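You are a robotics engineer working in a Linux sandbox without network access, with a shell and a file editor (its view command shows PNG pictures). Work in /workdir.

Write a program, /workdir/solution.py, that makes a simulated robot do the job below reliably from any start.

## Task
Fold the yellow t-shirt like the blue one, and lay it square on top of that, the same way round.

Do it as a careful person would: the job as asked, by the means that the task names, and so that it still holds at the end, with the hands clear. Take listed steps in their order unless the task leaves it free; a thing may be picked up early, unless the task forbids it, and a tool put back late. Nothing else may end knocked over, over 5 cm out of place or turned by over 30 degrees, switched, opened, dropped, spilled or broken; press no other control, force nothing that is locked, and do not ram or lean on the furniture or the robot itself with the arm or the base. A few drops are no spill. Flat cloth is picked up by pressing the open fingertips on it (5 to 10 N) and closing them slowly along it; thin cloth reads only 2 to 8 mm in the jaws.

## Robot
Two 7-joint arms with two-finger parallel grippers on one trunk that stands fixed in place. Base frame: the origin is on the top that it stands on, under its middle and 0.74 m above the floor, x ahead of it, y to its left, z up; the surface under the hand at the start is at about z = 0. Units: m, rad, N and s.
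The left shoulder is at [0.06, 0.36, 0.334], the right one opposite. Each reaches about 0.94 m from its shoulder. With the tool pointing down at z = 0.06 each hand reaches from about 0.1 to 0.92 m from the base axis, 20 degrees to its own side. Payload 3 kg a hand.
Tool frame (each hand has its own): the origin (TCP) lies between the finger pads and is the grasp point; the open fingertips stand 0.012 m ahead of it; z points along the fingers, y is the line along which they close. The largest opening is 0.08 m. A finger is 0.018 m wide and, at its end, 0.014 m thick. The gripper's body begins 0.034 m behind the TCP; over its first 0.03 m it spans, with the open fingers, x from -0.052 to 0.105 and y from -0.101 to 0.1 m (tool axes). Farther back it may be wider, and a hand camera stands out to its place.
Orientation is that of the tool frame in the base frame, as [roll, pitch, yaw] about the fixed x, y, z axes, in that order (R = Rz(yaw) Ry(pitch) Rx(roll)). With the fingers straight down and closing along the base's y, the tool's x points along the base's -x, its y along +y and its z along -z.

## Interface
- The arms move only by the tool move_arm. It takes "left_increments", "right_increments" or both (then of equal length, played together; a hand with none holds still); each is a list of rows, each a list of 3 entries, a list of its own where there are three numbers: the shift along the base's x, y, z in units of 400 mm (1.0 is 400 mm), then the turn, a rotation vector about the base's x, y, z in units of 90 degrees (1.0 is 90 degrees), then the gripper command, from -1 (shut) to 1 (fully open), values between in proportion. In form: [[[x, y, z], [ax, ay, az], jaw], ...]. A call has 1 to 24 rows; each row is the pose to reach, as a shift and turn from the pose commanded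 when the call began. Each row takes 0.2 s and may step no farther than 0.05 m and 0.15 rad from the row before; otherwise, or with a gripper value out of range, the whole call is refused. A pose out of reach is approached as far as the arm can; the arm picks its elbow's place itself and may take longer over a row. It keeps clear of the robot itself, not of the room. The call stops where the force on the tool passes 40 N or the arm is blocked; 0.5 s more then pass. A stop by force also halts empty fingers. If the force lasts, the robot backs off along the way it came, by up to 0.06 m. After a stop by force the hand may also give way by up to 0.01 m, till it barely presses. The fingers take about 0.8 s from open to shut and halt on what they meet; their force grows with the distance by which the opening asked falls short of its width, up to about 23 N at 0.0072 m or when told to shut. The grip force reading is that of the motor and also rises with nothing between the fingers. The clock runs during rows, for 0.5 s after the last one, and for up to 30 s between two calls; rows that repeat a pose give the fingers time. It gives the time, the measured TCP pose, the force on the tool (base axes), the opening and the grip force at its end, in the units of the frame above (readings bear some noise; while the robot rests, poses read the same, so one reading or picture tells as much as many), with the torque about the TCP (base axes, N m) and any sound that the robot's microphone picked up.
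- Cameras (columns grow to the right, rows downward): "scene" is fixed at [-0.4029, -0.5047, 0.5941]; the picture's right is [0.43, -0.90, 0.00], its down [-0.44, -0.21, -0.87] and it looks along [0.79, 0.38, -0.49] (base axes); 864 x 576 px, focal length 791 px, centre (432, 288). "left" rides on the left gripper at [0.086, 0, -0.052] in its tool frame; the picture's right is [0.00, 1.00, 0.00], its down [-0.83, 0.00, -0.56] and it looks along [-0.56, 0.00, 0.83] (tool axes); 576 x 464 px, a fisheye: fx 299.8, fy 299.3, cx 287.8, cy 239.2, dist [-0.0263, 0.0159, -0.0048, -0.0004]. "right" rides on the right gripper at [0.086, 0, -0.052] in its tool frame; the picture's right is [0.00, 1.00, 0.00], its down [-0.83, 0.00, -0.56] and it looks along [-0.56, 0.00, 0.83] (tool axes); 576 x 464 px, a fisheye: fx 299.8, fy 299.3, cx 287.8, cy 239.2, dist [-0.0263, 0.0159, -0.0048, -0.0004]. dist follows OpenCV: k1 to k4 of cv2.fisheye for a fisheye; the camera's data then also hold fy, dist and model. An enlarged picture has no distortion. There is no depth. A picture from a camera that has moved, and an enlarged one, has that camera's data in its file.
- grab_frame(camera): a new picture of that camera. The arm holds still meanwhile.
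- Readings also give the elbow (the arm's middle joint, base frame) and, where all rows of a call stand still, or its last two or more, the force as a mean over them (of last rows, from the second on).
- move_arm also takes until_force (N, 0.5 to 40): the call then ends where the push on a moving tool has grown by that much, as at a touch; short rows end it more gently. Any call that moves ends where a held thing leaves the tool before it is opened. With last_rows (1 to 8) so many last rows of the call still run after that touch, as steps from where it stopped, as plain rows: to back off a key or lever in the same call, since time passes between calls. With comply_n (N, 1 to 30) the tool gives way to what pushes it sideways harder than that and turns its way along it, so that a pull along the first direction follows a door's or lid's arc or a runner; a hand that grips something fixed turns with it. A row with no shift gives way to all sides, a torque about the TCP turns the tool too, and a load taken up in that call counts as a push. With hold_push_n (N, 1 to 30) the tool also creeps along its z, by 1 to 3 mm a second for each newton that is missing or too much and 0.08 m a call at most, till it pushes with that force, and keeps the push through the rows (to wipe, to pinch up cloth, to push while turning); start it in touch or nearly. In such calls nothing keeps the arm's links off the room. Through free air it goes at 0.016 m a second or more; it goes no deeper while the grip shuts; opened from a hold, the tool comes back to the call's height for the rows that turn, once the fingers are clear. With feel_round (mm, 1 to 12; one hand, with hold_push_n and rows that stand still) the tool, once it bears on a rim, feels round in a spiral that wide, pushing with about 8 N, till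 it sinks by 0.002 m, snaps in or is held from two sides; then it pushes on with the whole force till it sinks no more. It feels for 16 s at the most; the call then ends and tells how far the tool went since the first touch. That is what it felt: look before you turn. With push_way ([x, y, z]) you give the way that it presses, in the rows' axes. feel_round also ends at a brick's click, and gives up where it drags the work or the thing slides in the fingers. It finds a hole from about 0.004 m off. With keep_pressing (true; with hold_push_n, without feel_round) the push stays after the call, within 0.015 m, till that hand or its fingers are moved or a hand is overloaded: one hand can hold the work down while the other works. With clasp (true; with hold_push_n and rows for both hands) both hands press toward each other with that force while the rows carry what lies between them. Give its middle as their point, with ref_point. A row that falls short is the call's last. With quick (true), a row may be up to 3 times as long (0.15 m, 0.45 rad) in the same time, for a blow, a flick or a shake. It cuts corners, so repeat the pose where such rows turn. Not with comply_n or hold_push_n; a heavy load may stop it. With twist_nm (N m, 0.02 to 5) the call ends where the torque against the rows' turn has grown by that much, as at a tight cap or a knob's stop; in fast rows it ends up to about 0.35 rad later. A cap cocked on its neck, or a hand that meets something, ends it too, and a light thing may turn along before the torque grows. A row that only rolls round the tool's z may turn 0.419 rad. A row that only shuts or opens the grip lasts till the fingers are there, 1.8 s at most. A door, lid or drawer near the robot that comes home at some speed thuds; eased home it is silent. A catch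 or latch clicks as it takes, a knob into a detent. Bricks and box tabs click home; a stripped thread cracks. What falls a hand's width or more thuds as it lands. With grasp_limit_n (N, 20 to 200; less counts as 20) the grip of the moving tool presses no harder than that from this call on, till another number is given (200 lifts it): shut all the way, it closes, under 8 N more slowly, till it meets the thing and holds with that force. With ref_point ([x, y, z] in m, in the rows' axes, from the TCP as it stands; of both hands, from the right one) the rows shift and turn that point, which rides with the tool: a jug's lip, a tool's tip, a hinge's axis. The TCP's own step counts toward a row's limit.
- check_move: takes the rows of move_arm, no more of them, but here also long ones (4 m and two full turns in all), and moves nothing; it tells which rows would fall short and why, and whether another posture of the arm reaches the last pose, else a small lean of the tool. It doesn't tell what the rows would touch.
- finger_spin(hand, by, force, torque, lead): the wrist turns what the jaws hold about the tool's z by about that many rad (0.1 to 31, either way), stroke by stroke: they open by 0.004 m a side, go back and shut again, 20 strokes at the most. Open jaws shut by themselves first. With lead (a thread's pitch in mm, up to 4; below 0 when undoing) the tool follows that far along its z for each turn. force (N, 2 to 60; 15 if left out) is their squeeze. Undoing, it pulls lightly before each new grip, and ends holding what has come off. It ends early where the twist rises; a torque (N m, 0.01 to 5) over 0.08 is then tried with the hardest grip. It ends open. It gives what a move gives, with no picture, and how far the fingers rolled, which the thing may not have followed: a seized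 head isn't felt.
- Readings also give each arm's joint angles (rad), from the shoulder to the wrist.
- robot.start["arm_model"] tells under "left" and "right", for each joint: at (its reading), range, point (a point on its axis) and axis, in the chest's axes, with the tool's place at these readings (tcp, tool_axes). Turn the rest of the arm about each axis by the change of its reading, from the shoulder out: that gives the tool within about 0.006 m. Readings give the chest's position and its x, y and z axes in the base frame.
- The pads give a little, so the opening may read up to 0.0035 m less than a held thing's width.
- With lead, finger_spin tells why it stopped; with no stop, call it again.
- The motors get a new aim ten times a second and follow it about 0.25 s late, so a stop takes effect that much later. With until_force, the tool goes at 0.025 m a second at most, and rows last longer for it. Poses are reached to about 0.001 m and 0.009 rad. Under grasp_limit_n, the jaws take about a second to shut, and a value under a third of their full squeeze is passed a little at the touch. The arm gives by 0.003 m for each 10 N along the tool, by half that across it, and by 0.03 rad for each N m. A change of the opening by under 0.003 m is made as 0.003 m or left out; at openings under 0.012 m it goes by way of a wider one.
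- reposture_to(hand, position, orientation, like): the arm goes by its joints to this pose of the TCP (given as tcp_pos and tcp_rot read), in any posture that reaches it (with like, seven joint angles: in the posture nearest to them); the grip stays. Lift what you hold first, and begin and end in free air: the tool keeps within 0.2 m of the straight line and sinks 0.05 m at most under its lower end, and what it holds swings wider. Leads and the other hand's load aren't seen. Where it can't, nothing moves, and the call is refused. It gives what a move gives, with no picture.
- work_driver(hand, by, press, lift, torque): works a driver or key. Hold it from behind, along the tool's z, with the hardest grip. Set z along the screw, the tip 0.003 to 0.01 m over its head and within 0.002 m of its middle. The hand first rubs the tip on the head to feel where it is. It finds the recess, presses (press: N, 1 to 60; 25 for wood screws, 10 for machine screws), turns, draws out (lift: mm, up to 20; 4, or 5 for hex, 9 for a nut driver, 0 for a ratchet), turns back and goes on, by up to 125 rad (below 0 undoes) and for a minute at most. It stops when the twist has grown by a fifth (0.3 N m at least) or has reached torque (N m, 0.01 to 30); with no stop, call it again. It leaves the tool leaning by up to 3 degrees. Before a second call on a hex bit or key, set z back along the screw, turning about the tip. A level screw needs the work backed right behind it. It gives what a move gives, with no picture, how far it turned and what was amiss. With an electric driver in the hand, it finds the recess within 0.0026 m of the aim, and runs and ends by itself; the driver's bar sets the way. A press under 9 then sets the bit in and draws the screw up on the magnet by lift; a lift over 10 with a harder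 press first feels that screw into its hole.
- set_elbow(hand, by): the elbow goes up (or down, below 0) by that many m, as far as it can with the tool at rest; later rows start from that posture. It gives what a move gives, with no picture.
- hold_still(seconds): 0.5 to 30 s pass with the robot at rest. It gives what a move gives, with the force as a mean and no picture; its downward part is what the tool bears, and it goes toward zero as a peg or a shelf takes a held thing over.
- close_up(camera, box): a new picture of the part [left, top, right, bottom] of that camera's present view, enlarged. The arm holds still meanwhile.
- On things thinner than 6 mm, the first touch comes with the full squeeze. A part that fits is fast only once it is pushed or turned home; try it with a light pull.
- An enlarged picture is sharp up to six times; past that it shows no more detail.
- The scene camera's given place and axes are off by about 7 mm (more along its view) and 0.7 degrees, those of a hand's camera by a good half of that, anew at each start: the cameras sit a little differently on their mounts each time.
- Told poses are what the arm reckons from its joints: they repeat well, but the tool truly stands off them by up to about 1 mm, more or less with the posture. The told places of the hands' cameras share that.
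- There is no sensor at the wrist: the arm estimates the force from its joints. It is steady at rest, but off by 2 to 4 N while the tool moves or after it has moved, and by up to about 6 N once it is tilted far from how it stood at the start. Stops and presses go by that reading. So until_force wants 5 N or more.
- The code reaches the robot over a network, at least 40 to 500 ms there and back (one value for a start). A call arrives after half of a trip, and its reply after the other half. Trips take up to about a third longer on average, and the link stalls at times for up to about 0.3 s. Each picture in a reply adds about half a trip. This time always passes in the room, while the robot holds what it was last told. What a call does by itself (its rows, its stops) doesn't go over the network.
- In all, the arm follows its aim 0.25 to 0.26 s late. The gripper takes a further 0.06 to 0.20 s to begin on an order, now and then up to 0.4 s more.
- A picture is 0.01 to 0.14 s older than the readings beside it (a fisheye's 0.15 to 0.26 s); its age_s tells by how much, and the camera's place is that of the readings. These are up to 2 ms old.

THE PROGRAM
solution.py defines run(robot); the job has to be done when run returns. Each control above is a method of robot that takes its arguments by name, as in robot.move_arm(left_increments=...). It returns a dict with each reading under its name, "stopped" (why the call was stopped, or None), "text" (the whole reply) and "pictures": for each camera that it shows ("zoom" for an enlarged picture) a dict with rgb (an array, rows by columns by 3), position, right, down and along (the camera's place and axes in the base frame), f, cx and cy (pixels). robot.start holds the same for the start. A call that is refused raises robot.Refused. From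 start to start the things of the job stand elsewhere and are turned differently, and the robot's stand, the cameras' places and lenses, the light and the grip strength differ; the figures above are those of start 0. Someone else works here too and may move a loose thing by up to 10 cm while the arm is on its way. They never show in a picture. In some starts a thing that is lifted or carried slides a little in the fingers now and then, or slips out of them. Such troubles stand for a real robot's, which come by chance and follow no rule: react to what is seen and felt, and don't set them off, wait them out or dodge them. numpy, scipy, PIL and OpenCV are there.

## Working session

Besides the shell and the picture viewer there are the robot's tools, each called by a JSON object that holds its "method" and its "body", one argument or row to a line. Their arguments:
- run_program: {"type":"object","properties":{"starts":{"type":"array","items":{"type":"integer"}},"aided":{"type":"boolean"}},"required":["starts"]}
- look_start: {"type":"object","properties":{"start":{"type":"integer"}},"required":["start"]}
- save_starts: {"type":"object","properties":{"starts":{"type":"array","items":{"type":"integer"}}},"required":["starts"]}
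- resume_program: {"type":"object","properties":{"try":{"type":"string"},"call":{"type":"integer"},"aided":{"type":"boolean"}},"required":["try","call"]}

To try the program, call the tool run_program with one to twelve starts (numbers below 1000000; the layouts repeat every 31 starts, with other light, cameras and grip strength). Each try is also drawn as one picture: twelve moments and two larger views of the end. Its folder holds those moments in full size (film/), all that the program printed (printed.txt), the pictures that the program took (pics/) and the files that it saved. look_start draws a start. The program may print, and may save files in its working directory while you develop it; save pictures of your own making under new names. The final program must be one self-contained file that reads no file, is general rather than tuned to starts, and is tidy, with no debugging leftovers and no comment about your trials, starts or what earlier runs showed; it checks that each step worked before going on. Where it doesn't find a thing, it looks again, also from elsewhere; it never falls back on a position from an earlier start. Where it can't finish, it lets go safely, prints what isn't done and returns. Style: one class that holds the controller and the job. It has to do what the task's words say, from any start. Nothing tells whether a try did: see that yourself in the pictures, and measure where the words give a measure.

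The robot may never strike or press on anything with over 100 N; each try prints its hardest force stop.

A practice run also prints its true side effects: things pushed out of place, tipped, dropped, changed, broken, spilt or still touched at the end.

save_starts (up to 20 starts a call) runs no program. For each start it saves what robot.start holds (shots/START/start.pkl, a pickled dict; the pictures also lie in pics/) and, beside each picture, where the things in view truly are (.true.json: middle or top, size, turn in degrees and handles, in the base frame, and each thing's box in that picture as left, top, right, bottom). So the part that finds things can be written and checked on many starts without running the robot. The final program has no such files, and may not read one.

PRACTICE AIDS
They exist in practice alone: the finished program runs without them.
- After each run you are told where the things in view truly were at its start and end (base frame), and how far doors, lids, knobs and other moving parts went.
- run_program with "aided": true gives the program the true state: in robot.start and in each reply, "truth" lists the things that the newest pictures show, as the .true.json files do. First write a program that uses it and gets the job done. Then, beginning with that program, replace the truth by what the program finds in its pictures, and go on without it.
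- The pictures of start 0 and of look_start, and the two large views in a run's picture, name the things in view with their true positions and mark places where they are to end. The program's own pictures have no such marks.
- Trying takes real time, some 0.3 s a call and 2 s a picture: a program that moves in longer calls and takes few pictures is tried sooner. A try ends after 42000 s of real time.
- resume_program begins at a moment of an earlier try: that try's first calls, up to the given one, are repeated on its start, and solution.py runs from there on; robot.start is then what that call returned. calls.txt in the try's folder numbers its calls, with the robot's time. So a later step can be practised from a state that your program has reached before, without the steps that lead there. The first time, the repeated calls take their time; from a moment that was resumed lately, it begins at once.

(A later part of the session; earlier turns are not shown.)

```bash
cd /workdir && cat src/00_head.py src/10_arm.py
```

```text
"""Shake out a crumpled t-shirt, fold it like the blue one and lay it on that pile."""
from collections import namedtuple
from itertools import product

import cv2
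import numpy as np
from scipy import ndimage
from scipy.optimize import least_squares
from scipy.spatial.transform import Rotation

HANDS = ("left", "right")
SIDE = {"left": 1.0, "right": -1.0}
OTHER = {"left": "right", "right": "left"}

# The right arm with all joints at zero, from its shoulder; the left one is its mirror image.
SHOULDER = np.array([0.06, -0.36, 0.334])
JOINT_POINTS = np.array([[0, 0, 0], [0, 0, 0], [0, 0, 0.316], [0.0825, 0, 0.316], [0, 0, 0.7], [0, 0, 0.7],
                         [-0.088, 0, 0.907]])
JOINT_LOW = np.array([-2.7, -1.6, -2.7, 0.75, -2.7, -0.4, -3.5])
JOINT_HIGH = np.array([2.7, 1.6, 2.7, 2.93, 2.7, 3.0, 1.95])
# Balls that cover an arm: the joint that carries each, its offset from that joint's point, its radius.
BALLS = np.array([
    [0, 0, 0, -0.27, 0.09], [0, 0, 0, -0.13, 0.065], [0, 0, 0.065, 0, 0.065], [0, 0, -0.065, 0, 0.065],
    [1, 0, 0, 0.11, 0.075], [1, 0, 0, 0.21, 0.062], [2, 0.0825, 0.06, 0, 0.062], [2, 0.0825, -0.06, 0, 0.062],
    [3, -0.0825, 0, 0.09, 0.062], [4, 0, 0, -0.2, 0.068], [4, 0, 0, -0.1, 0.085], [4, 0, 0.075, -0.01, 0.052],
    [4, 0, -0.075, -0.01, 0.052], [5, 0, 0, 0, 0.055], [5, -0.088, 0, -0.015, 0.055], [6, 0, 0, -0.135, 0.06],
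    [6, 0, 0.068, -0.067, 0.04], [6, 0, -0.068, -0.067, 0.04], [6, -0.012, 0, -0.06, 0.042],
    [6, 0.086, 0, -0.056, 0.027], [6, 0, 0, -0.012, 0.024]])
TRUNK_BALLS, WRIST_BALLS, HAND_BALLS = slice(0, 5), slice(11, None), slice(16, 20)
MAST = np.array([-0.04, 0.0])
TIP = 0.012
FINGERS_DOWN = np.diag([-1.0, 1.0, -1.0])

# How dearly a hand's yaw, tilt and roll may depart from those asked.
LOOSE, HOLDING, PINCHING, AIMING = (0.1, 0.4, 0.4), (1.5, 1.0, 1.0), (2.0, 2.0, 60.0), (2.0, 10.0, 10.0)

# The grid of all top views, and the heights of the floor and of the pile's top.
CELL = 0.002
MAP = np.stack(np.meshgrid(np.arange(0.0, 0.72, CELL), np.arange(-1.0, 1.0, CELL), indexing="ij"), 2)
FLOOR, PILE_TOP = -0.74, 0.04

# The flat shirt, as depth below the collar's tips and distance from the middle line.
LENGTH = 0.405
COLLAR = np.array([[0.014, 0.059], [0.0, 0.05], [0.012, 0.0], [0.0, -0.05], [0.014, -0.059]])
SHOULDER_SEAM, ARMPIT = np.array([0.04, 0.126]), np.array([0.18, 0.138])
SLEEVE_EDGES = np.array([[0.015, 0.038], [0.072, 0.092]])
NECKLINE = ((0.062, 0.045), (0.079, 0.059))

Pile = namedtuple("Pile", "middle heading length width")
Lie = namedtuple("Lie", "collar frame shape error")
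# A pinch: where, the line along which the jaws close, their gap, the height under the cloth, and whether the finger
# at the back of that line keeps its place.
Grip = namedtuple("Grip", "place out gap level anchored", defaults=(0.0, True))
WIDTH = 0.184


def unit(v):
    v = np.asarray(v, float)
    return v / (np.linalg.norm(v) + 1e-12)


def heading(v):
    return float(np.arctan2(v[1], v[0]))


def along(angle):
    return np.array([np.cos(angle), np.sin(angle)])


def axes_of(angle):
    """The matrix that turns level vectors by that angle."""
    return np.column_stack([along(angle), along(angle + np.pi / 2)])


def wrap(angle):
    return (angle + np.pi) % (2 * np.pi) - np.pi


def tool_axes(angles):
    """The tool's axes for yaw, tilt (about the closing line) and roll; all zero is fingers down, camera behind."""
    angles = np.asarray(angles, float)
    turns = Rotation.from_euler("ZYX", angles.reshape(-1, 3)).as_matrix()
    return (turns @ FINGERS_DOWN).reshape(angles.shape + (3,))


class Trouble(Exception):
    """A step did not go as meant; the job goes on from a fresh look."""


class NoWay(Trouble):
    """A planned move is not safe, and nothing has moved."""


class ShirtFolder:
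    """The controller of both arms and the job. A pose is x, y, z, yaw, tilt, roll and the jaws' opening."""

    def __init__(self, robot):
        self.robot = robot
        self.state = robot.start
        self.pose = {}
        self.opening = {h: 0.08 for h in HANDS}
        self.walls = np.array([-0.21, 0.62, -0.56, 0.56])
        self.chance = np.random.default_rng(0)
        self.read(robot.start)

    def trace(self, *words, **things):
        pass

    # ------------------------------------------------------------------ moving

    def read(self, reply):
        """Take over a reply's readings, with each yaw counted as the wrist has wound it."""
        self.state = reply
        for h in HANDS:
            place, joints = np.array(reply[h + "_tcp_pos"], float), reply[h + "_joint angles"]
            axes = Rotation.from_euler("xyz", reply[h + "_tcp_rot"]).as_matrix()
            angles = Rotation.from_matrix(axes @ FINGERS_DOWN).as_euler("ZYX")
            wound = heading(place[:2] - self.shoulder(h)) + SIDE[h] * joints[6]
            angles[0] = wound + wrap(angles[0] - wound)
            self.pose[h] = np.r_[place, angles, self.opening[h]]
        return reply

    @staticmethod
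    def shoulder(hand):
        return SHOULDER[:2] * [1, -SIDE[hand]]

    def send(self, rows, **options):
        """One call of move_arm through the poses rows[hand]."""
        for h, poses in rows.items():
            shifts = (poses[:, :3] - self.pose[h][:3]) / 0.4
            turns = Rotation.from_matrix(tool_axes(poses[:, 3:6]) @ tool_axes(self.pose[h][3:6]).T).as_rotvec()
            jaws = np.clip(poses[:, 6] / 0.04 - 1, -1, 1)
            options[h + "_increments"] = [[s.tolist(), (t / (np.pi / 2)).tolist(), float(j)]
                                          for s, t, j in zip(shifts, turns, jaws)]
            self.opening[h] = float(poses[-1, 6])
        return self.read(self.robot.move_arm(**options))

    def follow(self, route, step=0.045):
        """Move through the poses route[hand], both hands in step; step is the way per row, for each leg."""
        chains = {h: np.vstack([self.pose[h], poses]) for h, poses in route.items()}
        legs = np.abs(np.diff(np.stack(list(chains.values())), axis=1))
        counts = np.maximum(np.linalg.norm(legs[..., :3], axis=2) / step, legs[..., 3:6].sum(2) / 0.14).max(0)
        rows = {h: self.spread(chain, np.ceil(counts + 1e-6).astype(int)) for h, chain in chains.items()}
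        total = len(next(iter(rows.values())))
        for part in np.array_split(np.arange(total), -(-total // 24)):
            reply = self.send({h: poses[part] for h, poses in rows.items()})
            if reply["stopped"]:
                raise Trouble(reply["stopped"])
            if any(np.linalg.norm(self.pose[h][:3] - rows[h][part[-1], :3]) > 0.02 for h in rows):
                self.trace("short", [line for line in reply["text"].splitlines() if "reach" in line])
                raise Trouble("a hand fell short of its way")

    @staticmethod
    def spread(chain, counts):
        """The poses along a chain (second last axis) with counts[i] steps on leg i."""
        legs = np.repeat(np.arange(len(counts)), counts)
        share = np.concatenate([np.arange(1, n + 1) / n for n in counts])[:, None]
        return chain[..., legs, :] * (1 - share) + chain[..., legs + 1, :] * share

    # ---------------------------------------------------------------- planning

    @staticmethod
    def links(joints):
        """Each joint's point and axes for a batch of right-arm postures; the last point is the TCP."""
        x, y, z = (np.tile(axis, (len(joints), 1)) for axis in np.eye(3))
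        point, points, frames = np.tile(SHOULDER, (len(joints), 1)), [], []
        for i, (dx, _, dz) in enumerate(np.diff(JOINT_POINTS, axis=0, prepend=0)):
            point = point + dx * x + dz * z
            c, s = np.cos(joints[:, i:i + 1]), np.sin(joints[:, i:i + 1])
            if i % 2:
                x, z = c * x - s * z, s * x + c * z
            else:
                x, y = c * x + s * y, c * y - s * x
            points.append(point)
            frames.append(np.stack([x, y, z], 2))
        return np.stack(points, 1), np.stack(frames, 1)

    def foresee(self, hand, poses):
        """The joints, the balls and the tool's lag as the arm follows each of a batch of ways by least motion."""
        flip = -SIDE[hand]
        places, axes = poses[..., :3] * [1, flip, 1], tool_axes(poses[..., 3:6] * [flip, 1, flip])
        joints = np.tile(self.state[hand + "_joint angles"], (len(poses), 1))
        points, frames = self.links(joints)
        carrier, way = BALLS[:, 0].astype(int), []
        for i in range(poses.shape[1]):
            hinges = frames[:, np.arange(7), :, [2, 1, 2, 1, 2, 1, 2]].swapaxes(0, 1)
            slope = np.concatenate([np.cross(hinges, points[:, 6:] - points), hinges], 2)
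            turn = axes[:, i] @ frames[:, 6].swapaxes(1, 2)
            twist = (turn - turn.swapaxes(1, 2))[:, [2, 0, 1], [1, 2, 0]] / 2
            miss = np.concatenate([places[:, i] - points[:, 6], twist], 1)[..., None]
            joints = joints + (slope @ np.linalg.solve(slope.swapaxes(1, 2) @ slope + 2e-4 * np.eye(6), miss))[..., 0]
            points, frames = self.links(joints)
            balls = points[:, carrier] + (frames[:, carrier] * BALLS[:, None, 1:4]).sum(3)
            way.append((joints, balls * [1, flip, 1], np.linalg.norm(places[:, i] - points[:, 6], axis=1)))
        return [np.stack(part, 1) for part in zip(*way)]

    def faults(self, ways):
        """How far, in metres, each step of a batch of ways comes within the margins of each kind of danger."""
        def gaps(a, b, radii_a, radii_b):
            squares = (a * a).sum(3)[..., None] + (b * b).sum(3)[..., None, :] - 2 * a @ b.swapaxes(2, 3)
            return (np.sqrt(np.abs(squares)) - radii_b).min(3) - radii_a

        radii, found, bodies = BALLS[:, 4], [], []
        for h in HANDS:
            if h not in ways:
                bodies.append(self.foresee(h, self.pose[h][None, None])[1])
                continue
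            joints, balls, lag = self.foresee(h, ways[h])
            x, y, z = np.moveaxis(balls, 3, 0)
            room = np.minimum.reduce([x - self.walls[0], self.walls[1] - x, y - self.walls[2], self.walls[3] - y])
            found += [0.15 * np.maximum(JOINT_LOW - joints, joints - JOINT_HIGH), lag[..., None] - 0.006,
                      2 * (radii - room)[..., 4:], radii + 0.055 - np.hypot(x - MAST[0], y - MAST[1]),
                      radii + 0.075 - np.linalg.norm(balls - [0, 0, 0.06], axis=3),
                      (radii + 0.008 - z)[..., HAND_BALLS],
                      0.025 - gaps(balls[:, :, WRIST_BALLS], balls[:, :, TRUNK_BALLS], radii[WRIST_BALLS],
                                   radii[TRUNK_BALLS])]
            bodies.append(balls)
        found.append(0.02 - gaps(*bodies, radii, radii))
        return np.stack([np.linalg.norm(np.maximum(f, 0), axis=2) for f in found], 2)

    def leaning(self, hand, poses, weights):
        """The tilts and rolls that bring the wrist back into easy reach at poses too near or too far."""
        arm = poses[:, :2] - self.shoulder(hand)
        span = np.hypot(np.linalg.norm(arm, axis=1) - 0.088, poses[:, 2] - 0.127)
        lean, bearing = (np.clip(span, 0.27, 0.68) - span) / 0.2, np.arctan2(arm[:, 1], arm[:, 0]) - poses[:, 3]
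        return np.column_stack([0 * lean, 1.2 * lean * np.cos(bearing), -lean * np.sin(bearing) * (weights[:, 2] < 20)])

    def ease(self, route, stiffness, rounds):
        """Turn the hands of a route as little as keeps the arms clear; gives route, cost and worst fault."""
        hands = list(route)
        chains = np.stack([np.vstack([self.pose[h], route[h]]) for h in hands])
        legs = np.abs(np.diff(chains, axis=1))
        lengths = np.linalg.norm(legs[..., :3], axis=2)
        counts = np.ceil(np.maximum(lengths / 0.05, legs[..., 3:6].sum(2) / 0.25).max(0) + 1e-6).astype(int)
        weights = np.array([stiffness[h] for h in hands], float)
        steady = 0.08 / (lengths[:, 1:, None] + 0.02)
        present = self.faults({h: self.pose[h][None, None] for h in hands})

        def errors(turns):
            tried = np.repeat(chains[None], len(turns), 0)
            tried[:, :, 1:, 3:6] += turns
            faults = self.faults({h: self.spread(tried[:, i], counts) for i, h in enumerate(hands)})
            faults = np.maximum(faults - present * 0.7 ** np.arange(faults.shape[1])[:, None], 0)
            parts = (turns * weights, np.diff(turns, axis=2) * steady, 80 * faults)
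            return np.concatenate([p.reshape(len(turns), -1) for p in parts], 1), faults.max((1, 2)), tried

        guesses = np.stack([np.zeros(weights.shape), [self.leaning(h, route[h], w) for h, w in zip(hands, weights)]])
        found = errors(guesses)
        best = np.argmin((found[0] ** 2).sum(1))
        turns, (error, worst, tried) = guesses[best], (part[best] for part in found)
        nudges = 0.02 * np.eye(turns.size).reshape((-1,) + turns.shape)
        for _ in range(rounds):
            if worst < 0.001 and not turns.any():
                break
            slope = (errors(turns + nudges)[0] - error) / 0.02
            moves = np.array([np.linalg.solve(slope @ slope.T + damping * np.eye(turns.size), -slope @ error)
                              for damping in (0.01, 0.3, 2, 10, 60, 400)])
            options = turns + np.clip(moves, -0.5, 0.5).reshape((-1,) + turns.shape)
            found = errors(options)
            best = np.argmin((found[0] ** 2).sum(1))
            gain = error @ error - found[0][best] @ found[0][best]
            if gain > 0:
                turns, (error, worst, tried) = options[best], (part[best] for part in found)
            if gain < 0.02 * (error @ error):
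                break
        return {h: tried[i, 1:] for i, h in enumerate(hands)}, error @ error + 0.004 * counts.sum(), worst

    def plan(self, route, stiffness, either_way=(), detour=False):
        """The best clear form of a route; the hands in either_way may also be turned by half turns."""
        route = {h: np.array(poses, float) for h, poses in route.items()}
        choices = []
        for h, poses in route.items():
            period = np.pi if h in either_way else 2 * np.pi
            arm = np.arctan2(*(poses[:, :2] - self.shoulder(h)).T[::-1])
            middle = np.mean(arm - poses[:, 3]) - 0.78 * SIDE[h]
            turns = sorted(period * np.arange(-4, 5), key=lambda turn: abs(turn - middle))
            choices.append(turns[:2] if h in either_way else turns[:1] if either_way else [0.0])
        variants = [{h: poses + turn * np.eye(7)[3] for (h, poses), turn in zip(route.items(), choice)}
                    for choice in product(*choices)]
        if detour:
            variants = [{h: np.vstack([self.between(h, self.pose[h], poses[0]), poses]) for h, poses in variant.items()}
                        for variant in variants]
        if len(variants) > 2:
            variants = sorted(variants, key=lambda variant: self.ease(variant, stiffness, 2)[1])[:2]
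        best, cost, worst = min((self.ease(variant, stiffness, 10) for variant in variants), key=lambda r: r[1])
        self.trace("plan", cost=cost, worst=worst)
        if worst > 0.02:
            raise NoWay("no clear way for the arms")
        return best
```

```bash
cd /workdir && cat src/20_sight.py
```

```text
    # ------------------------------------------------------------------ seeing

    def photo(self, hand):
        return self.robot.grab_frame(camera=hand)["pictures"][hand]

    @staticmethod
    def sample(picture, points):
        """The picture's colours at a sheet of points in the base frame; black where it does not show them."""
        x, y, z = ((points - picture["position"]) @ np.array(picture[axis]) for axis in ("right", "down", "along"))
        radius = np.hypot(x, y) + 1e-9
        angle = np.minimum(np.arctan2(radius, z), 1.5)
        if picture.get("model") == "fisheye":
            bent = angle * np.polyval(np.r_[picture["dist"][::-1], 1], angle ** 2) + 9 * (angle > 1.0)
        else:
            bent = np.tan(angle)
        u = picture["cx"] - 0.5 + picture["f"] * bent * x / radius
        v = picture["cy"] - 0.5 + picture.get("fy", picture["f"]) * bent * y / radius
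        return cv2.remap(picture["rgb"], u.astype(np.float32), v.astype(np.float32), cv2.INTER_LINEAR)

    def top_view(self, picture, height):
        """The picture as a map of the level plane at that height."""
        return self.sample(picture, np.dstack([MAP, np.full(MAP.shape[:2], height)]))

    @staticmethod
    def tints(image):
        """Redness, yellowness and brightness, as logarithms so that shade does not change the first two."""
        red, green, blue = np.moveaxis(np.log(cv2.GaussianBlur(image.astype(np.float32), (0, 0), 0.7) + 4), 2, 0)
        return red - green, green - blue, green

    @staticmethod
    def largest(mask):
        """The largest patch of a mask, without its holes."""
        labels, count = ndimage.label(ndimage.binary_opening(mask, iterations=1))
        if not count:
            return labels > 0
        return ndimage.binary_fill_holes(labels == 1 + np.argmax(np.bincount(labels.ravel())[1:]))

    def yellow(self, image):
        redness, yellowness, _ = self.tints(image)
        core = self.largest((yellowness > 0.72) & (redness < 0.5))
        if core.sum() < 100:
            return core & False
        return self.largest((yellowness > np.median(yellowness[core]) - 0.33) & (redness < 0.55)
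                            & ndimage.binary_dilation(core, iterations=10))

    def blue(self, image):
        redness, yellowness, _ = self.tints(image)
        return self.largest((redness < -0.15) & (yellowness < -0.02) & (redness + yellowness < -0.35))

    def map_table(self, pictures):
        """Find the table's edges, the walls beyond them and the room left between the things on it."""
        view = np.where(MAP[..., 1:] > 0, *(self.top_view(pictures[h], 0.0) for h in HANDS))
        redness, _, brightness = self.tints(view)
        x, y = MAP[:, 0, 0], MAP[0, :, 1]
        shirt = ndimage.binary_dilation(self.yellow(view), iterations=5)
        for h in HANDS:
            half = SIDE[h] * y > 0
            redness[:, half] -= np.median(redness[np.ix_((x > 0.15) & (x < 0.45), half & (np.abs(y) < 0.45))])
        wood = (np.abs(ndimage.uniform_filter(redness, 5)) < 0.085) & (brightness > 2.5)
        top = wood | shirt | ndimage.binary_dilation(self.blue(view), iterations=12)

        def edge(places, share, start):
            beyond = places[(places > start) & (share < 0.4)]
            return beyond.min() if beyond.size else places.max()

        far = edge(x, top[:, np.abs(y) < 0.45].mean(1), 0.3)
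        across = top[(x > 0.15) & (x < far - 0.02)].mean(0)
        left, right = edge(y, across, 0.4), -edge(-y, across, 0.4)
        self.table = np.array([far, right, left])
        self.walls = np.array([min(far - 0.725, -0.2), 1.0 if self.floor_shows(pictures, far) else far, right - 0.02, left + 0.02])
        inside = (x < far - 0.01)[:, None] & (y > right + 0.01) & (y < left - 0.01)
        things = ndimage.binary_opening(inside & ~wood & ~shirt, iterations=4)
        self.room = ndimage.distance_transform_edt(~things) * CELL

    def floor_shows(self, pictures, far):
        """Whether both cameras see the same floor beyond the table's far edge, so that no wall stands there."""
        eye = np.mean([pictures[h]["position"] for h in HANDS], 0)
        start = eye[0] + (far + 0.015 - eye[0]) * (eye[2] - FLOOR) / eye[2]
        floor = np.stack(np.meshgrid(start + np.arange(0, 0.26, 0.004), np.arange(-0.6, 0.6, 0.004), FLOOR,
                                     indexing="ij"), 3)[:, :, 0]
        grains = []
        for h in HANDS:
            brightness = self.tints(self.sample(pictures[h], floor))[2]
            grains.append(np.clip(brightness - cv2.GaussianBlur(brightness, (0, 0), 4), -0.05, 0.05))
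        match = cv2.matchTemplate(grains[0], grains[1][8:-8, 8:-8], cv2.TM_CCOEFF_NORMED).max()
        self.trace("floor", match=match)
        return match > 0.22

    def find_pile(self, picture):
        """The blue shirt's middle, the heading of its collar end, its length and its width; None if not in view."""
        view = self.top_view(picture, PILE_TOP)
        mask = ndimage.binary_opening(self.blue(view), iterations=5)
        if mask.sum() * CELL ** 2 < 0.02:
            return None
        middle, sides, angle = cv2.minAreaRect(MAP[mask].astype(np.float32))
        angle = np.radians(angle + 90 * (sides[1] > sides[0]))
        length, width = max(sides), min(sides)
        brightness = self.tints(view)[2]
        lines = np.maximum(cv2.GaussianBlur(brightness, (0, 0), 3) - cv2.GaussianBlur(brightness, (0, 0), 1), 0)
        ahead, aside = np.moveaxis((MAP - middle) @ axes_of(angle), 2, 0)
        ends = [np.mean(lines[(np.abs(way * ahead - length / 2 + 0.05) < 0.025) & (np.abs(aside) < 0.045)] ** 2)
                for way in (1, -1)]
        self.trace("pile", ends=np.sqrt(ends))
        return Pile(np.array(middle), wrap(angle + np.pi * (ends[1] > ends[0])), length, width)
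```

```bash
cd /workdir && cat src/25_shirt.py src/30_cloth.py
```

```text
    # ----------------------------------------------------------- reading shapes

    @staticmethod
    def outline(mask):
        """The points round a patch, in order and about 4 mm apart."""
        contour = max(cv2.findContours(mask.astype(np.uint8), cv2.RETR_EXTERNAL, cv2.CHAIN_APPROX_NONE)[0], key=len)
        return MAP[contour[::2, 0, 1], contour[::2, 0, 0]]

    @staticmethod
    def tip_of(mask, way):
        """The point of a patch that lies farthest along a way, and the way in which the patch points there."""
        points = MAP[mask]
        tip = points[np.argmax(points @ way)]
        return tip, unit(tip - points[np.linalg.norm(points - tip, axis=1) < 0.05].mean(0))

    @staticmethod
    def distances(points, corners):
        """From each point to the nearest side of a polygon."""
        sides = np.roll(corners, -1, 0) - corners
        offsets = points[:, None] - corners
        share = np.clip((offsets * sides).sum(2) / ((sides * sides).sum(1) + 1e-12), 0, 1)
        return np.linalg.norm(offsets - share[..., None] * sides, axis=2).min(1)

    @staticmethod
    def shirt_corners(shape):
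        """The outline, as depth and side, of a flat shirt whose near side is folded in."""
        near_top, near_hem, far_pit, far_hem, near_length, far_length, swing, sleeve = shape
        shoulder, armpit = SHOULDER_SEAM + [0, far_pit - ARMPIT[1]], np.array([ARMPIT[0], far_pit])
        cuff = [root + sleeve * axes_of(swing) @ edge for root, edge in zip((armpit, shoulder), SLEEVE_EDGES)]
        near_shoulder = np.interp(near_top, (COLLAR[0, 1], SHOULDER_SEAM[1]), (COLLAR[0, 0], SHOULDER_SEAM[0]))
        return np.array([(near_length, -near_hem), (far_length, far_hem), armpit, *cuff, shoulder, *COLLAR,
                         (near_shoulder, -near_top)])

    def fit_shirt(self, mask):
        """The flat shirt, lying across in front of the robot, that best matches a patch."""
        rim = self.outline(mask)[::2]
        apart = ndimage.distance_transform_edt(mask == ndimage.binary_erosion(mask)) * CELL
        usual = np.array([0.1, 0.1, ARMPIT[1], ARMPIT[1], LENGTH, LENGTH, 0.0, 1.0])
        leeway = np.array([0.03, 0.04, 0.012, 0.025, 0.02, 0.02, 0.2, 0.4])

        def frame(values, side):
            return axes_of(values[2]).T * [[1], [side]]

        def misses(values, side):
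            corners = values[:2] + self.shirt_corners(values[3:]) @ frame(values, side)
            marks = self.spread(np.vstack([corners, corners[:1]]), [10, 10, 2, 3, 4, 4, 2, 3, 3, 2, 3, 12])
            back = ndimage.map_coordinates(apart, ((marks - MAP[0, 0]) / CELL).T, order=1, mode="nearest")
            return np.r_[self.distances(rim, corners), back, 0.005 * (values[3:] - usual) / leeway]

        fits = []
        for side, turn, shift in product((1, -1), (-0.25, 0.0, 0.25), (-0.03, 0.0)):
            angle = turn - side * np.pi / 2
            start = np.r_[MAP[mask].mean(0) + [shift, 0] - 0.48 * LENGTH * along(angle), angle, usual]
            fits.append((least_squares(misses, start, args=(side,), loss="soft_l1", f_scale=0.003, max_nfev=12,
                                       x_scale=np.r_[0.02, 0.02, 0.1, leeway]), side))
        fit, side = min(fits, key=lambda f: f[0].cost)
        self.trace("fits", costs=[round(1e3 * min(f.cost for f, s in fits if s == k), 2) for k in (1, -1)])
        return Lie(fit.x[:2], frame(fit.x, side), fit.x[3:], np.sqrt(np.mean(fit.fun[:len(rim)] ** 2)))

    def neckline(self, picture, collar, frame, height):
        """How clearly the deep front neckline shows at a collar whose depth and side run along frame's rows."""
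        grid = np.stack(np.meshgrid(np.arange(-0.03, 0.13, 0.001), np.arange(-0.1, 0.1, 0.001), indexing="ij"), 2)
        image = self.sample(picture, np.dstack([collar + grid @ frame, np.full(grid.shape[:2], height)]))
        brightness = np.log(image[..., :].astype(np.float32).mean(2) + 4)
        dd, dn, nn = (ndimage.gaussian_filter(brightness, 2.0, order) for order in ((2, 0), (1, 1), (0, 2)))
        shifts = np.stack(np.meshgrid(np.arange(-20, 21), np.arange(-20, 21)), 2).reshape(-1, 1, 2)
        angles = np.linspace(-1.25, 1.25, 40)
        scores = []
        for deep, wide in NECKLINE:
            arc = np.column_stack([0.012 + (deep - 0.012) * np.cos(angles), wide * np.sin(angles)])
            d, n = (normal := np.array([wide * np.cos(angles), (deep - 0.012) * np.sin(angles)])) / np.hypot(*normal)
            cells = tuple(np.moveaxis(np.round((arc - grid[0, 0]) / 0.001).astype(int) + shifts, 2, 0))
            scores.append(np.clip(d * d * dd[cells] + 2 * d * n * dn[cells] + n * n * nn[cells], -0.004, 0.004).mean(1))
        score = np.mean(scores, 0) / 0.004
        return score.max(), shifts[np.argmax(score), 0] * 0.001

    def fit_packet(self, mask, collar):
        """The rectangle that best matches the folded shirt, whose collar end has about that heading."""
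        rim = self.outline(mask)
        angle = np.radians(cv2.minAreaRect(rim.astype(np.float32))[2])
        angle = collar + (angle - collar + np.pi / 4) % (np.pi / 2) - np.pi / 4
        spans = np.ptp(np.percentile(MAP[mask] @ axes_of(angle), [2, 98], axis=0), axis=0)
        fit = least_squares(lambda v: self.beyond(Pile(v[:2], *v[2:]), rim), np.r_[MAP[mask].mean(0), angle, spans],
                            loss="soft_l1", f_scale=0.003, x_scale=[1, 1, 10, 1, 1])
        return Pile(fit.x[:2], *fit.x[2:])

    @staticmethod
    def beyond(box, points):
        """How far points lie outside a rectangle; below zero inside."""
        return (np.abs((points - box.middle) @ axes_of(box.heading)) - [box.length / 2, box.width / 2]).max(-1)

    @staticmethod
    def rim_of(box):
        """The corners and the sides' middles of a rectangle, in order."""
        shares = np.array([[1, 1], [0, 1], [-1, 1], [-1, 0], [-1, -1], [0, -1], [1, -1], [1, 0]]) / 2
        return box.middle + shares * [box.length, box.width] @ axes_of(box.heading).T

    # ------------------------------------------------------------ hands at work

    def at(self, hand, place, height, yaw=None, tilt=0.0, opening=None):
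        """A pose for a hand; yaw and opening stay as they are unless given."""
        now = self.pose[hand]
        return np.array([*place[:2], height, now[3] if yaw is None else yaw, tilt, 0.0,
                         now[6] if opening is None else opening])

    def go(self, route, stiffness, step=0.045):
        """Plan and follow a route whose poses have the same stiffness for both hands."""
        self.follow(self.plan(route, {h: stiffness for h in route}), step)

    def reach(self, hand, place):
        """How awkward a place on the table is for a hand: 0 where it is neither too near nor too far."""
        radius = np.linalg.norm(np.asarray(place) - self.shoulder(hand), axis=-1)
        crowding = 0.24 - np.linalg.norm(np.asarray(place) - self.shoulder(OTHER[hand]), axis=-1)
        return np.maximum(0, np.maximum.reduce([0.33 - radius, radius - 0.77, crowding]))

    def between(self, hand, first, last):
        """A pose halfway between two that keeps away from the hand's shoulder."""
        pose = (first + last) / 2
        arm = pose[:2] - self.shoulder(hand)
        pose[:2] += unit(arm) * max(0, 0.4 - np.linalg.norm(arm))
        return pose

    def park(self, over=None):
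        """Raise both hands to look down, each at its half of the table or the nearer one at a place; gives that hand."""
        places = {h: (0.38, 0.34 * SIDE[h]) for h in HANDS}
        near = None if over is None else HANDS[int(over[1] < 0)]
        if near:
            places[near] = (np.clip(over[0] + 0.03, 0.36, 0.42), over[1])
            places[OTHER[near]] = (0.38, -SIDE[near] * max(0.34, 0.42 - abs(over[1])))
        route = {}
        for h in HANDS:
            risen = np.r_[self.pose[h][:2], max(self.pose[h][2], 0.08), self.pose[h][3:]]
            end = self.at(h, places[h], 0.52, yaw=0.0, tilt=0.35, opening=0.08)
            route[h] = [risen, self.between(h, risen, end), end]
        self.go(route, [HOLDING, LOOSE, AIMING])
        for h in HANDS:
            if abs(self.state[h + "_joint angles"][2]) > 0.5:
                self.straighten(h, self.pose[h])
        return near

    def straighten(self, hand, pose):
        """Go to a pose by the joints, with the elbow upright."""
        turn = heading(pose[:2] - self.shoulder(hand)) * -SIDE[hand]
        orientation = Rotation.from_matrix(tool_axes(pose[3:6])).as_euler("xyz")
        try:
            self.read(self.robot.reposture_to(hand=hand, position=pose[:3].tolist(), orientation=orientation.tolist(),
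                                              like=[turn, -0.4, 0, 2.0, 0, 2.0, turn]))
        except self.robot.Refused:
            pass

    def approach(self, grips, onward=None, stiffness=(), either_way=HANDS, shut=True):
        """A route to the grips in postures that suit the way onward, whose rows are x, y, z and turn."""
        route = {}
        for h, grip in grips.items():
            yaw = heading(grip.out) + np.pi / 2
            route[h] = [self.at(h, grip.place, height, yaw, opening=grip.gap)
                        for height in (max(grip.level, PILE_TOP) + 0.05, grip.level + TIP + 0.004)]
            route[h] += [self.at(h, row, row[2], yaw + row[3], opening=0.0 if shut else grip.gap)
                         for row in (onward or {}).get(h, ())]
        return self.plan(route, {h: [LOOSE, HOLDING, PINCHING, *stiffness] for h in route}, either_way, detour=True)

    def press(self, route, push=7.0):
        """Go down an approach, and lower the open fingertips till they bear on the cloth."""
        self.follow({h: poses[:2] for h, poses in route.items()})
        idle = {h: self.state[h + "_ft_force"][2] for h in route}
        shares = np.linspace(0, 1, 7)[1:, None]
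        goals = {h: poses[2] + [0, 0, 0.002, 0, 0, 0, 0] for h, poses in route.items()}
        touched = self.send({h: self.pose[h] + shares * (goals[h] - self.pose[h]) for h in route}, until_force=8)["stopped"]
        if max(self.pose[h][2] - goals[h][2] for h in route) > 0.016:
            raise Trouble("something stands under a hand")
        drops = {h: 0.001 if touched else 0.0048 for h in route}
        for _ in range(8):
            self.send({h: self.pose[h] - np.outer([0.6, 1.0], [0, 0, drop, 0, 0, 0, 0]) for h, drop in drops.items()})
            pushes = {h: self.state[h + "_ft_force"][2] - idle[h] for h in route}
            self.trace("press", z=np.array([self.pose[h][2] for h in route]) * 1000, push=np.array(list(pushes.values())))
            drops = {h: np.clip((push - now) * 0.0003, -0.003, 0.003) for h, now in pushes.items()
                     if not 0.7 * push <= now <= 1.6 * push}
            if not drops:
                return

    def take(self, grips, onward=None, stiffness=(), either_way=HANDS):
        """Pinch the cloth; gives the poses of the way onward."""
        route = self.approach(grips, onward, stiffness, either_way)
        self.press(route)
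        rows, share = {}, np.array([0.2, 0.4, 0.6, 0.8, 1.0, 1.0])
        for h, grip in grips.items():
            rows[h] = np.tile(self.pose[h], (len(share), 1))
            rows[h][:, 6] *= 1 - share
            rows[h][:, :2] -= np.outer(np.minimum(share, 0.85) * (grip.gap / 2 if grip.anchored else 0.003), grip.out)
        self.send(rows)
        self.trace("pinched")
        if not all(self.holds(h) for h in grips):
            raise Trouble("a pinch came up empty")
        return {h: poses[3:] for h, poses in route.items()}

    def holds(self, hand):
        return self.opening[hand] == 0 and self.state[hand + "_width"] > 0.0008

    def release(self, hands, opening=0.04):
        self.send({h: np.r_[self.pose[h][:6], opening][None] for h in hands})

    def stretch(self):
        """Draw the hands apart till the cloth between them is taut; gives their distance without the stretch."""
        hand = min(HANDS, key=lambda h: abs(self.pose[h][1]))
        way = unit(self.pose[hand][:3] - self.pose[OTHER[hand]][:3])
        reply = self.send({hand: self.pose[hand] + np.outer(np.arange(1, 9) * 0.02, np.r_[way, 0, 0, 0, 0])},
                          until_force=5)
        self.trace("state", span=np.linalg.norm(self.pose["left"][:3] - self.pose["right"][:3]))
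        if not (reply["stopped"] and all(self.holds(h) for h in HANDS)):
            raise Trouble("the cloth did not come taut")
        return 0.92 * np.linalg.norm(self.pose["left"][:3] - self.pose["right"][:3])

    def find_spot(self, span, cloth):
        """Where to lay cloth held by two hands: their middle and the heading in which it trails away from them.

        cloth lists its points as distance outward from the hands and to their left."""
        x, y, angle = (g.ravel() for g in np.meshgrid(np.arange(0.16, 0.4, 0.01), np.arange(-0.6, 0.6, 0.01),
                                                      np.arange(-0.3, 0.31, 0.1)))
        out = along(angle).T

        def place(outward, left):
            return np.column_stack([x, y]) + outward * out + left * out[:, ::-1] * [-1, 1]

        cost = 0.02 * np.abs(angle) + 0.01 * np.abs(y) - 0.1 * np.minimum(x, 0.3)
        far, right, left = self.table
        for point in cloth:
            points = place(*point)
            room = ndimage.map_coordinates(self.room, ((points - MAP[0, 0]) / CELL).T, order=0, mode="nearest")
            loose = point[0] > 0.25 and self.walls[1] > far + 0.1
            cost += np.maximum(0, 0.035 - room) + np.maximum(0, points[:, 0] - far + 0.03) * (0.3 if loose else 1.5)
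        for h in HANDS:
            end, start = (place(outward, SIDE[h] * span / 2) for outward in (0.02, 0.32))
            near, wide = (np.linalg.norm(points - self.shoulder(h), axis=1) for points in (end, start))
            cost += 0.3 * self.reach(h, end) + np.maximum(0, 0.25 - near) + 0.5 * np.maximum(0, wide - 0.72)
            cost += 0.3 * np.maximum(0, start[:, 0] - self.walls[1] + 0.1)
            cost += 2 * np.maximum(0, np.maximum(end[:, 1] - left, right - end[:, 1]) + 0.09)
        best = np.argmin(cost)
        self.trace("spot", x=x[best], y=y[best], angle=angle[best], cost=cost[best])
        return np.array([x[best], y[best]]), angle[best]

    def laying(self, spot, span, depth, turn):
        """The hands' way, as rows of x, y, z, turn, that hangs cloth free and trails it onto the table at a spot."""
        middle, angle = spot
        first = min(depth + 0.06, self.walls[1] - 0.08 - middle[0] - abs(np.sin(angle)) * span / 2)
        stations = [(first - 0.02, depth + 0.07), (first, depth + 0.01), (first - 0.07, depth - 0.035), (0.05, 0.04),
                    (0.02, 0.018)]
        return {h: [(*(middle + axes_of(angle) @ [outward, SIDE[h] * span / 2]), height, turn)
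                    for outward, height in stations] for h in HANDS}

    def lay(self, spot, span, depth):
        """Lay down what the two hands hold, and let go."""
        turn = wrap(spot[1] + np.pi / 2 - heading(self.pose["left"][:2] - self.pose["right"][:2]))
        way = self.laying(spot, span, depth, turn)
        route = self.plan({h: [self.at(h, row, row[2], self.pose[h][3] + row[3]) for row in way[h]] for h in HANDS},
                          {h: [HOLDING] * 5 for h in HANDS})
        self.set_down(route)

    def set_down(self, route):
        self.follow({h: poses[:-4] for h, poses in route.items()}, 0.04)
        self.trace("hanging")
        self.follow({h: poses[-4:] for h, poses in route.items()}, 0.03)
        self.release(route)
```

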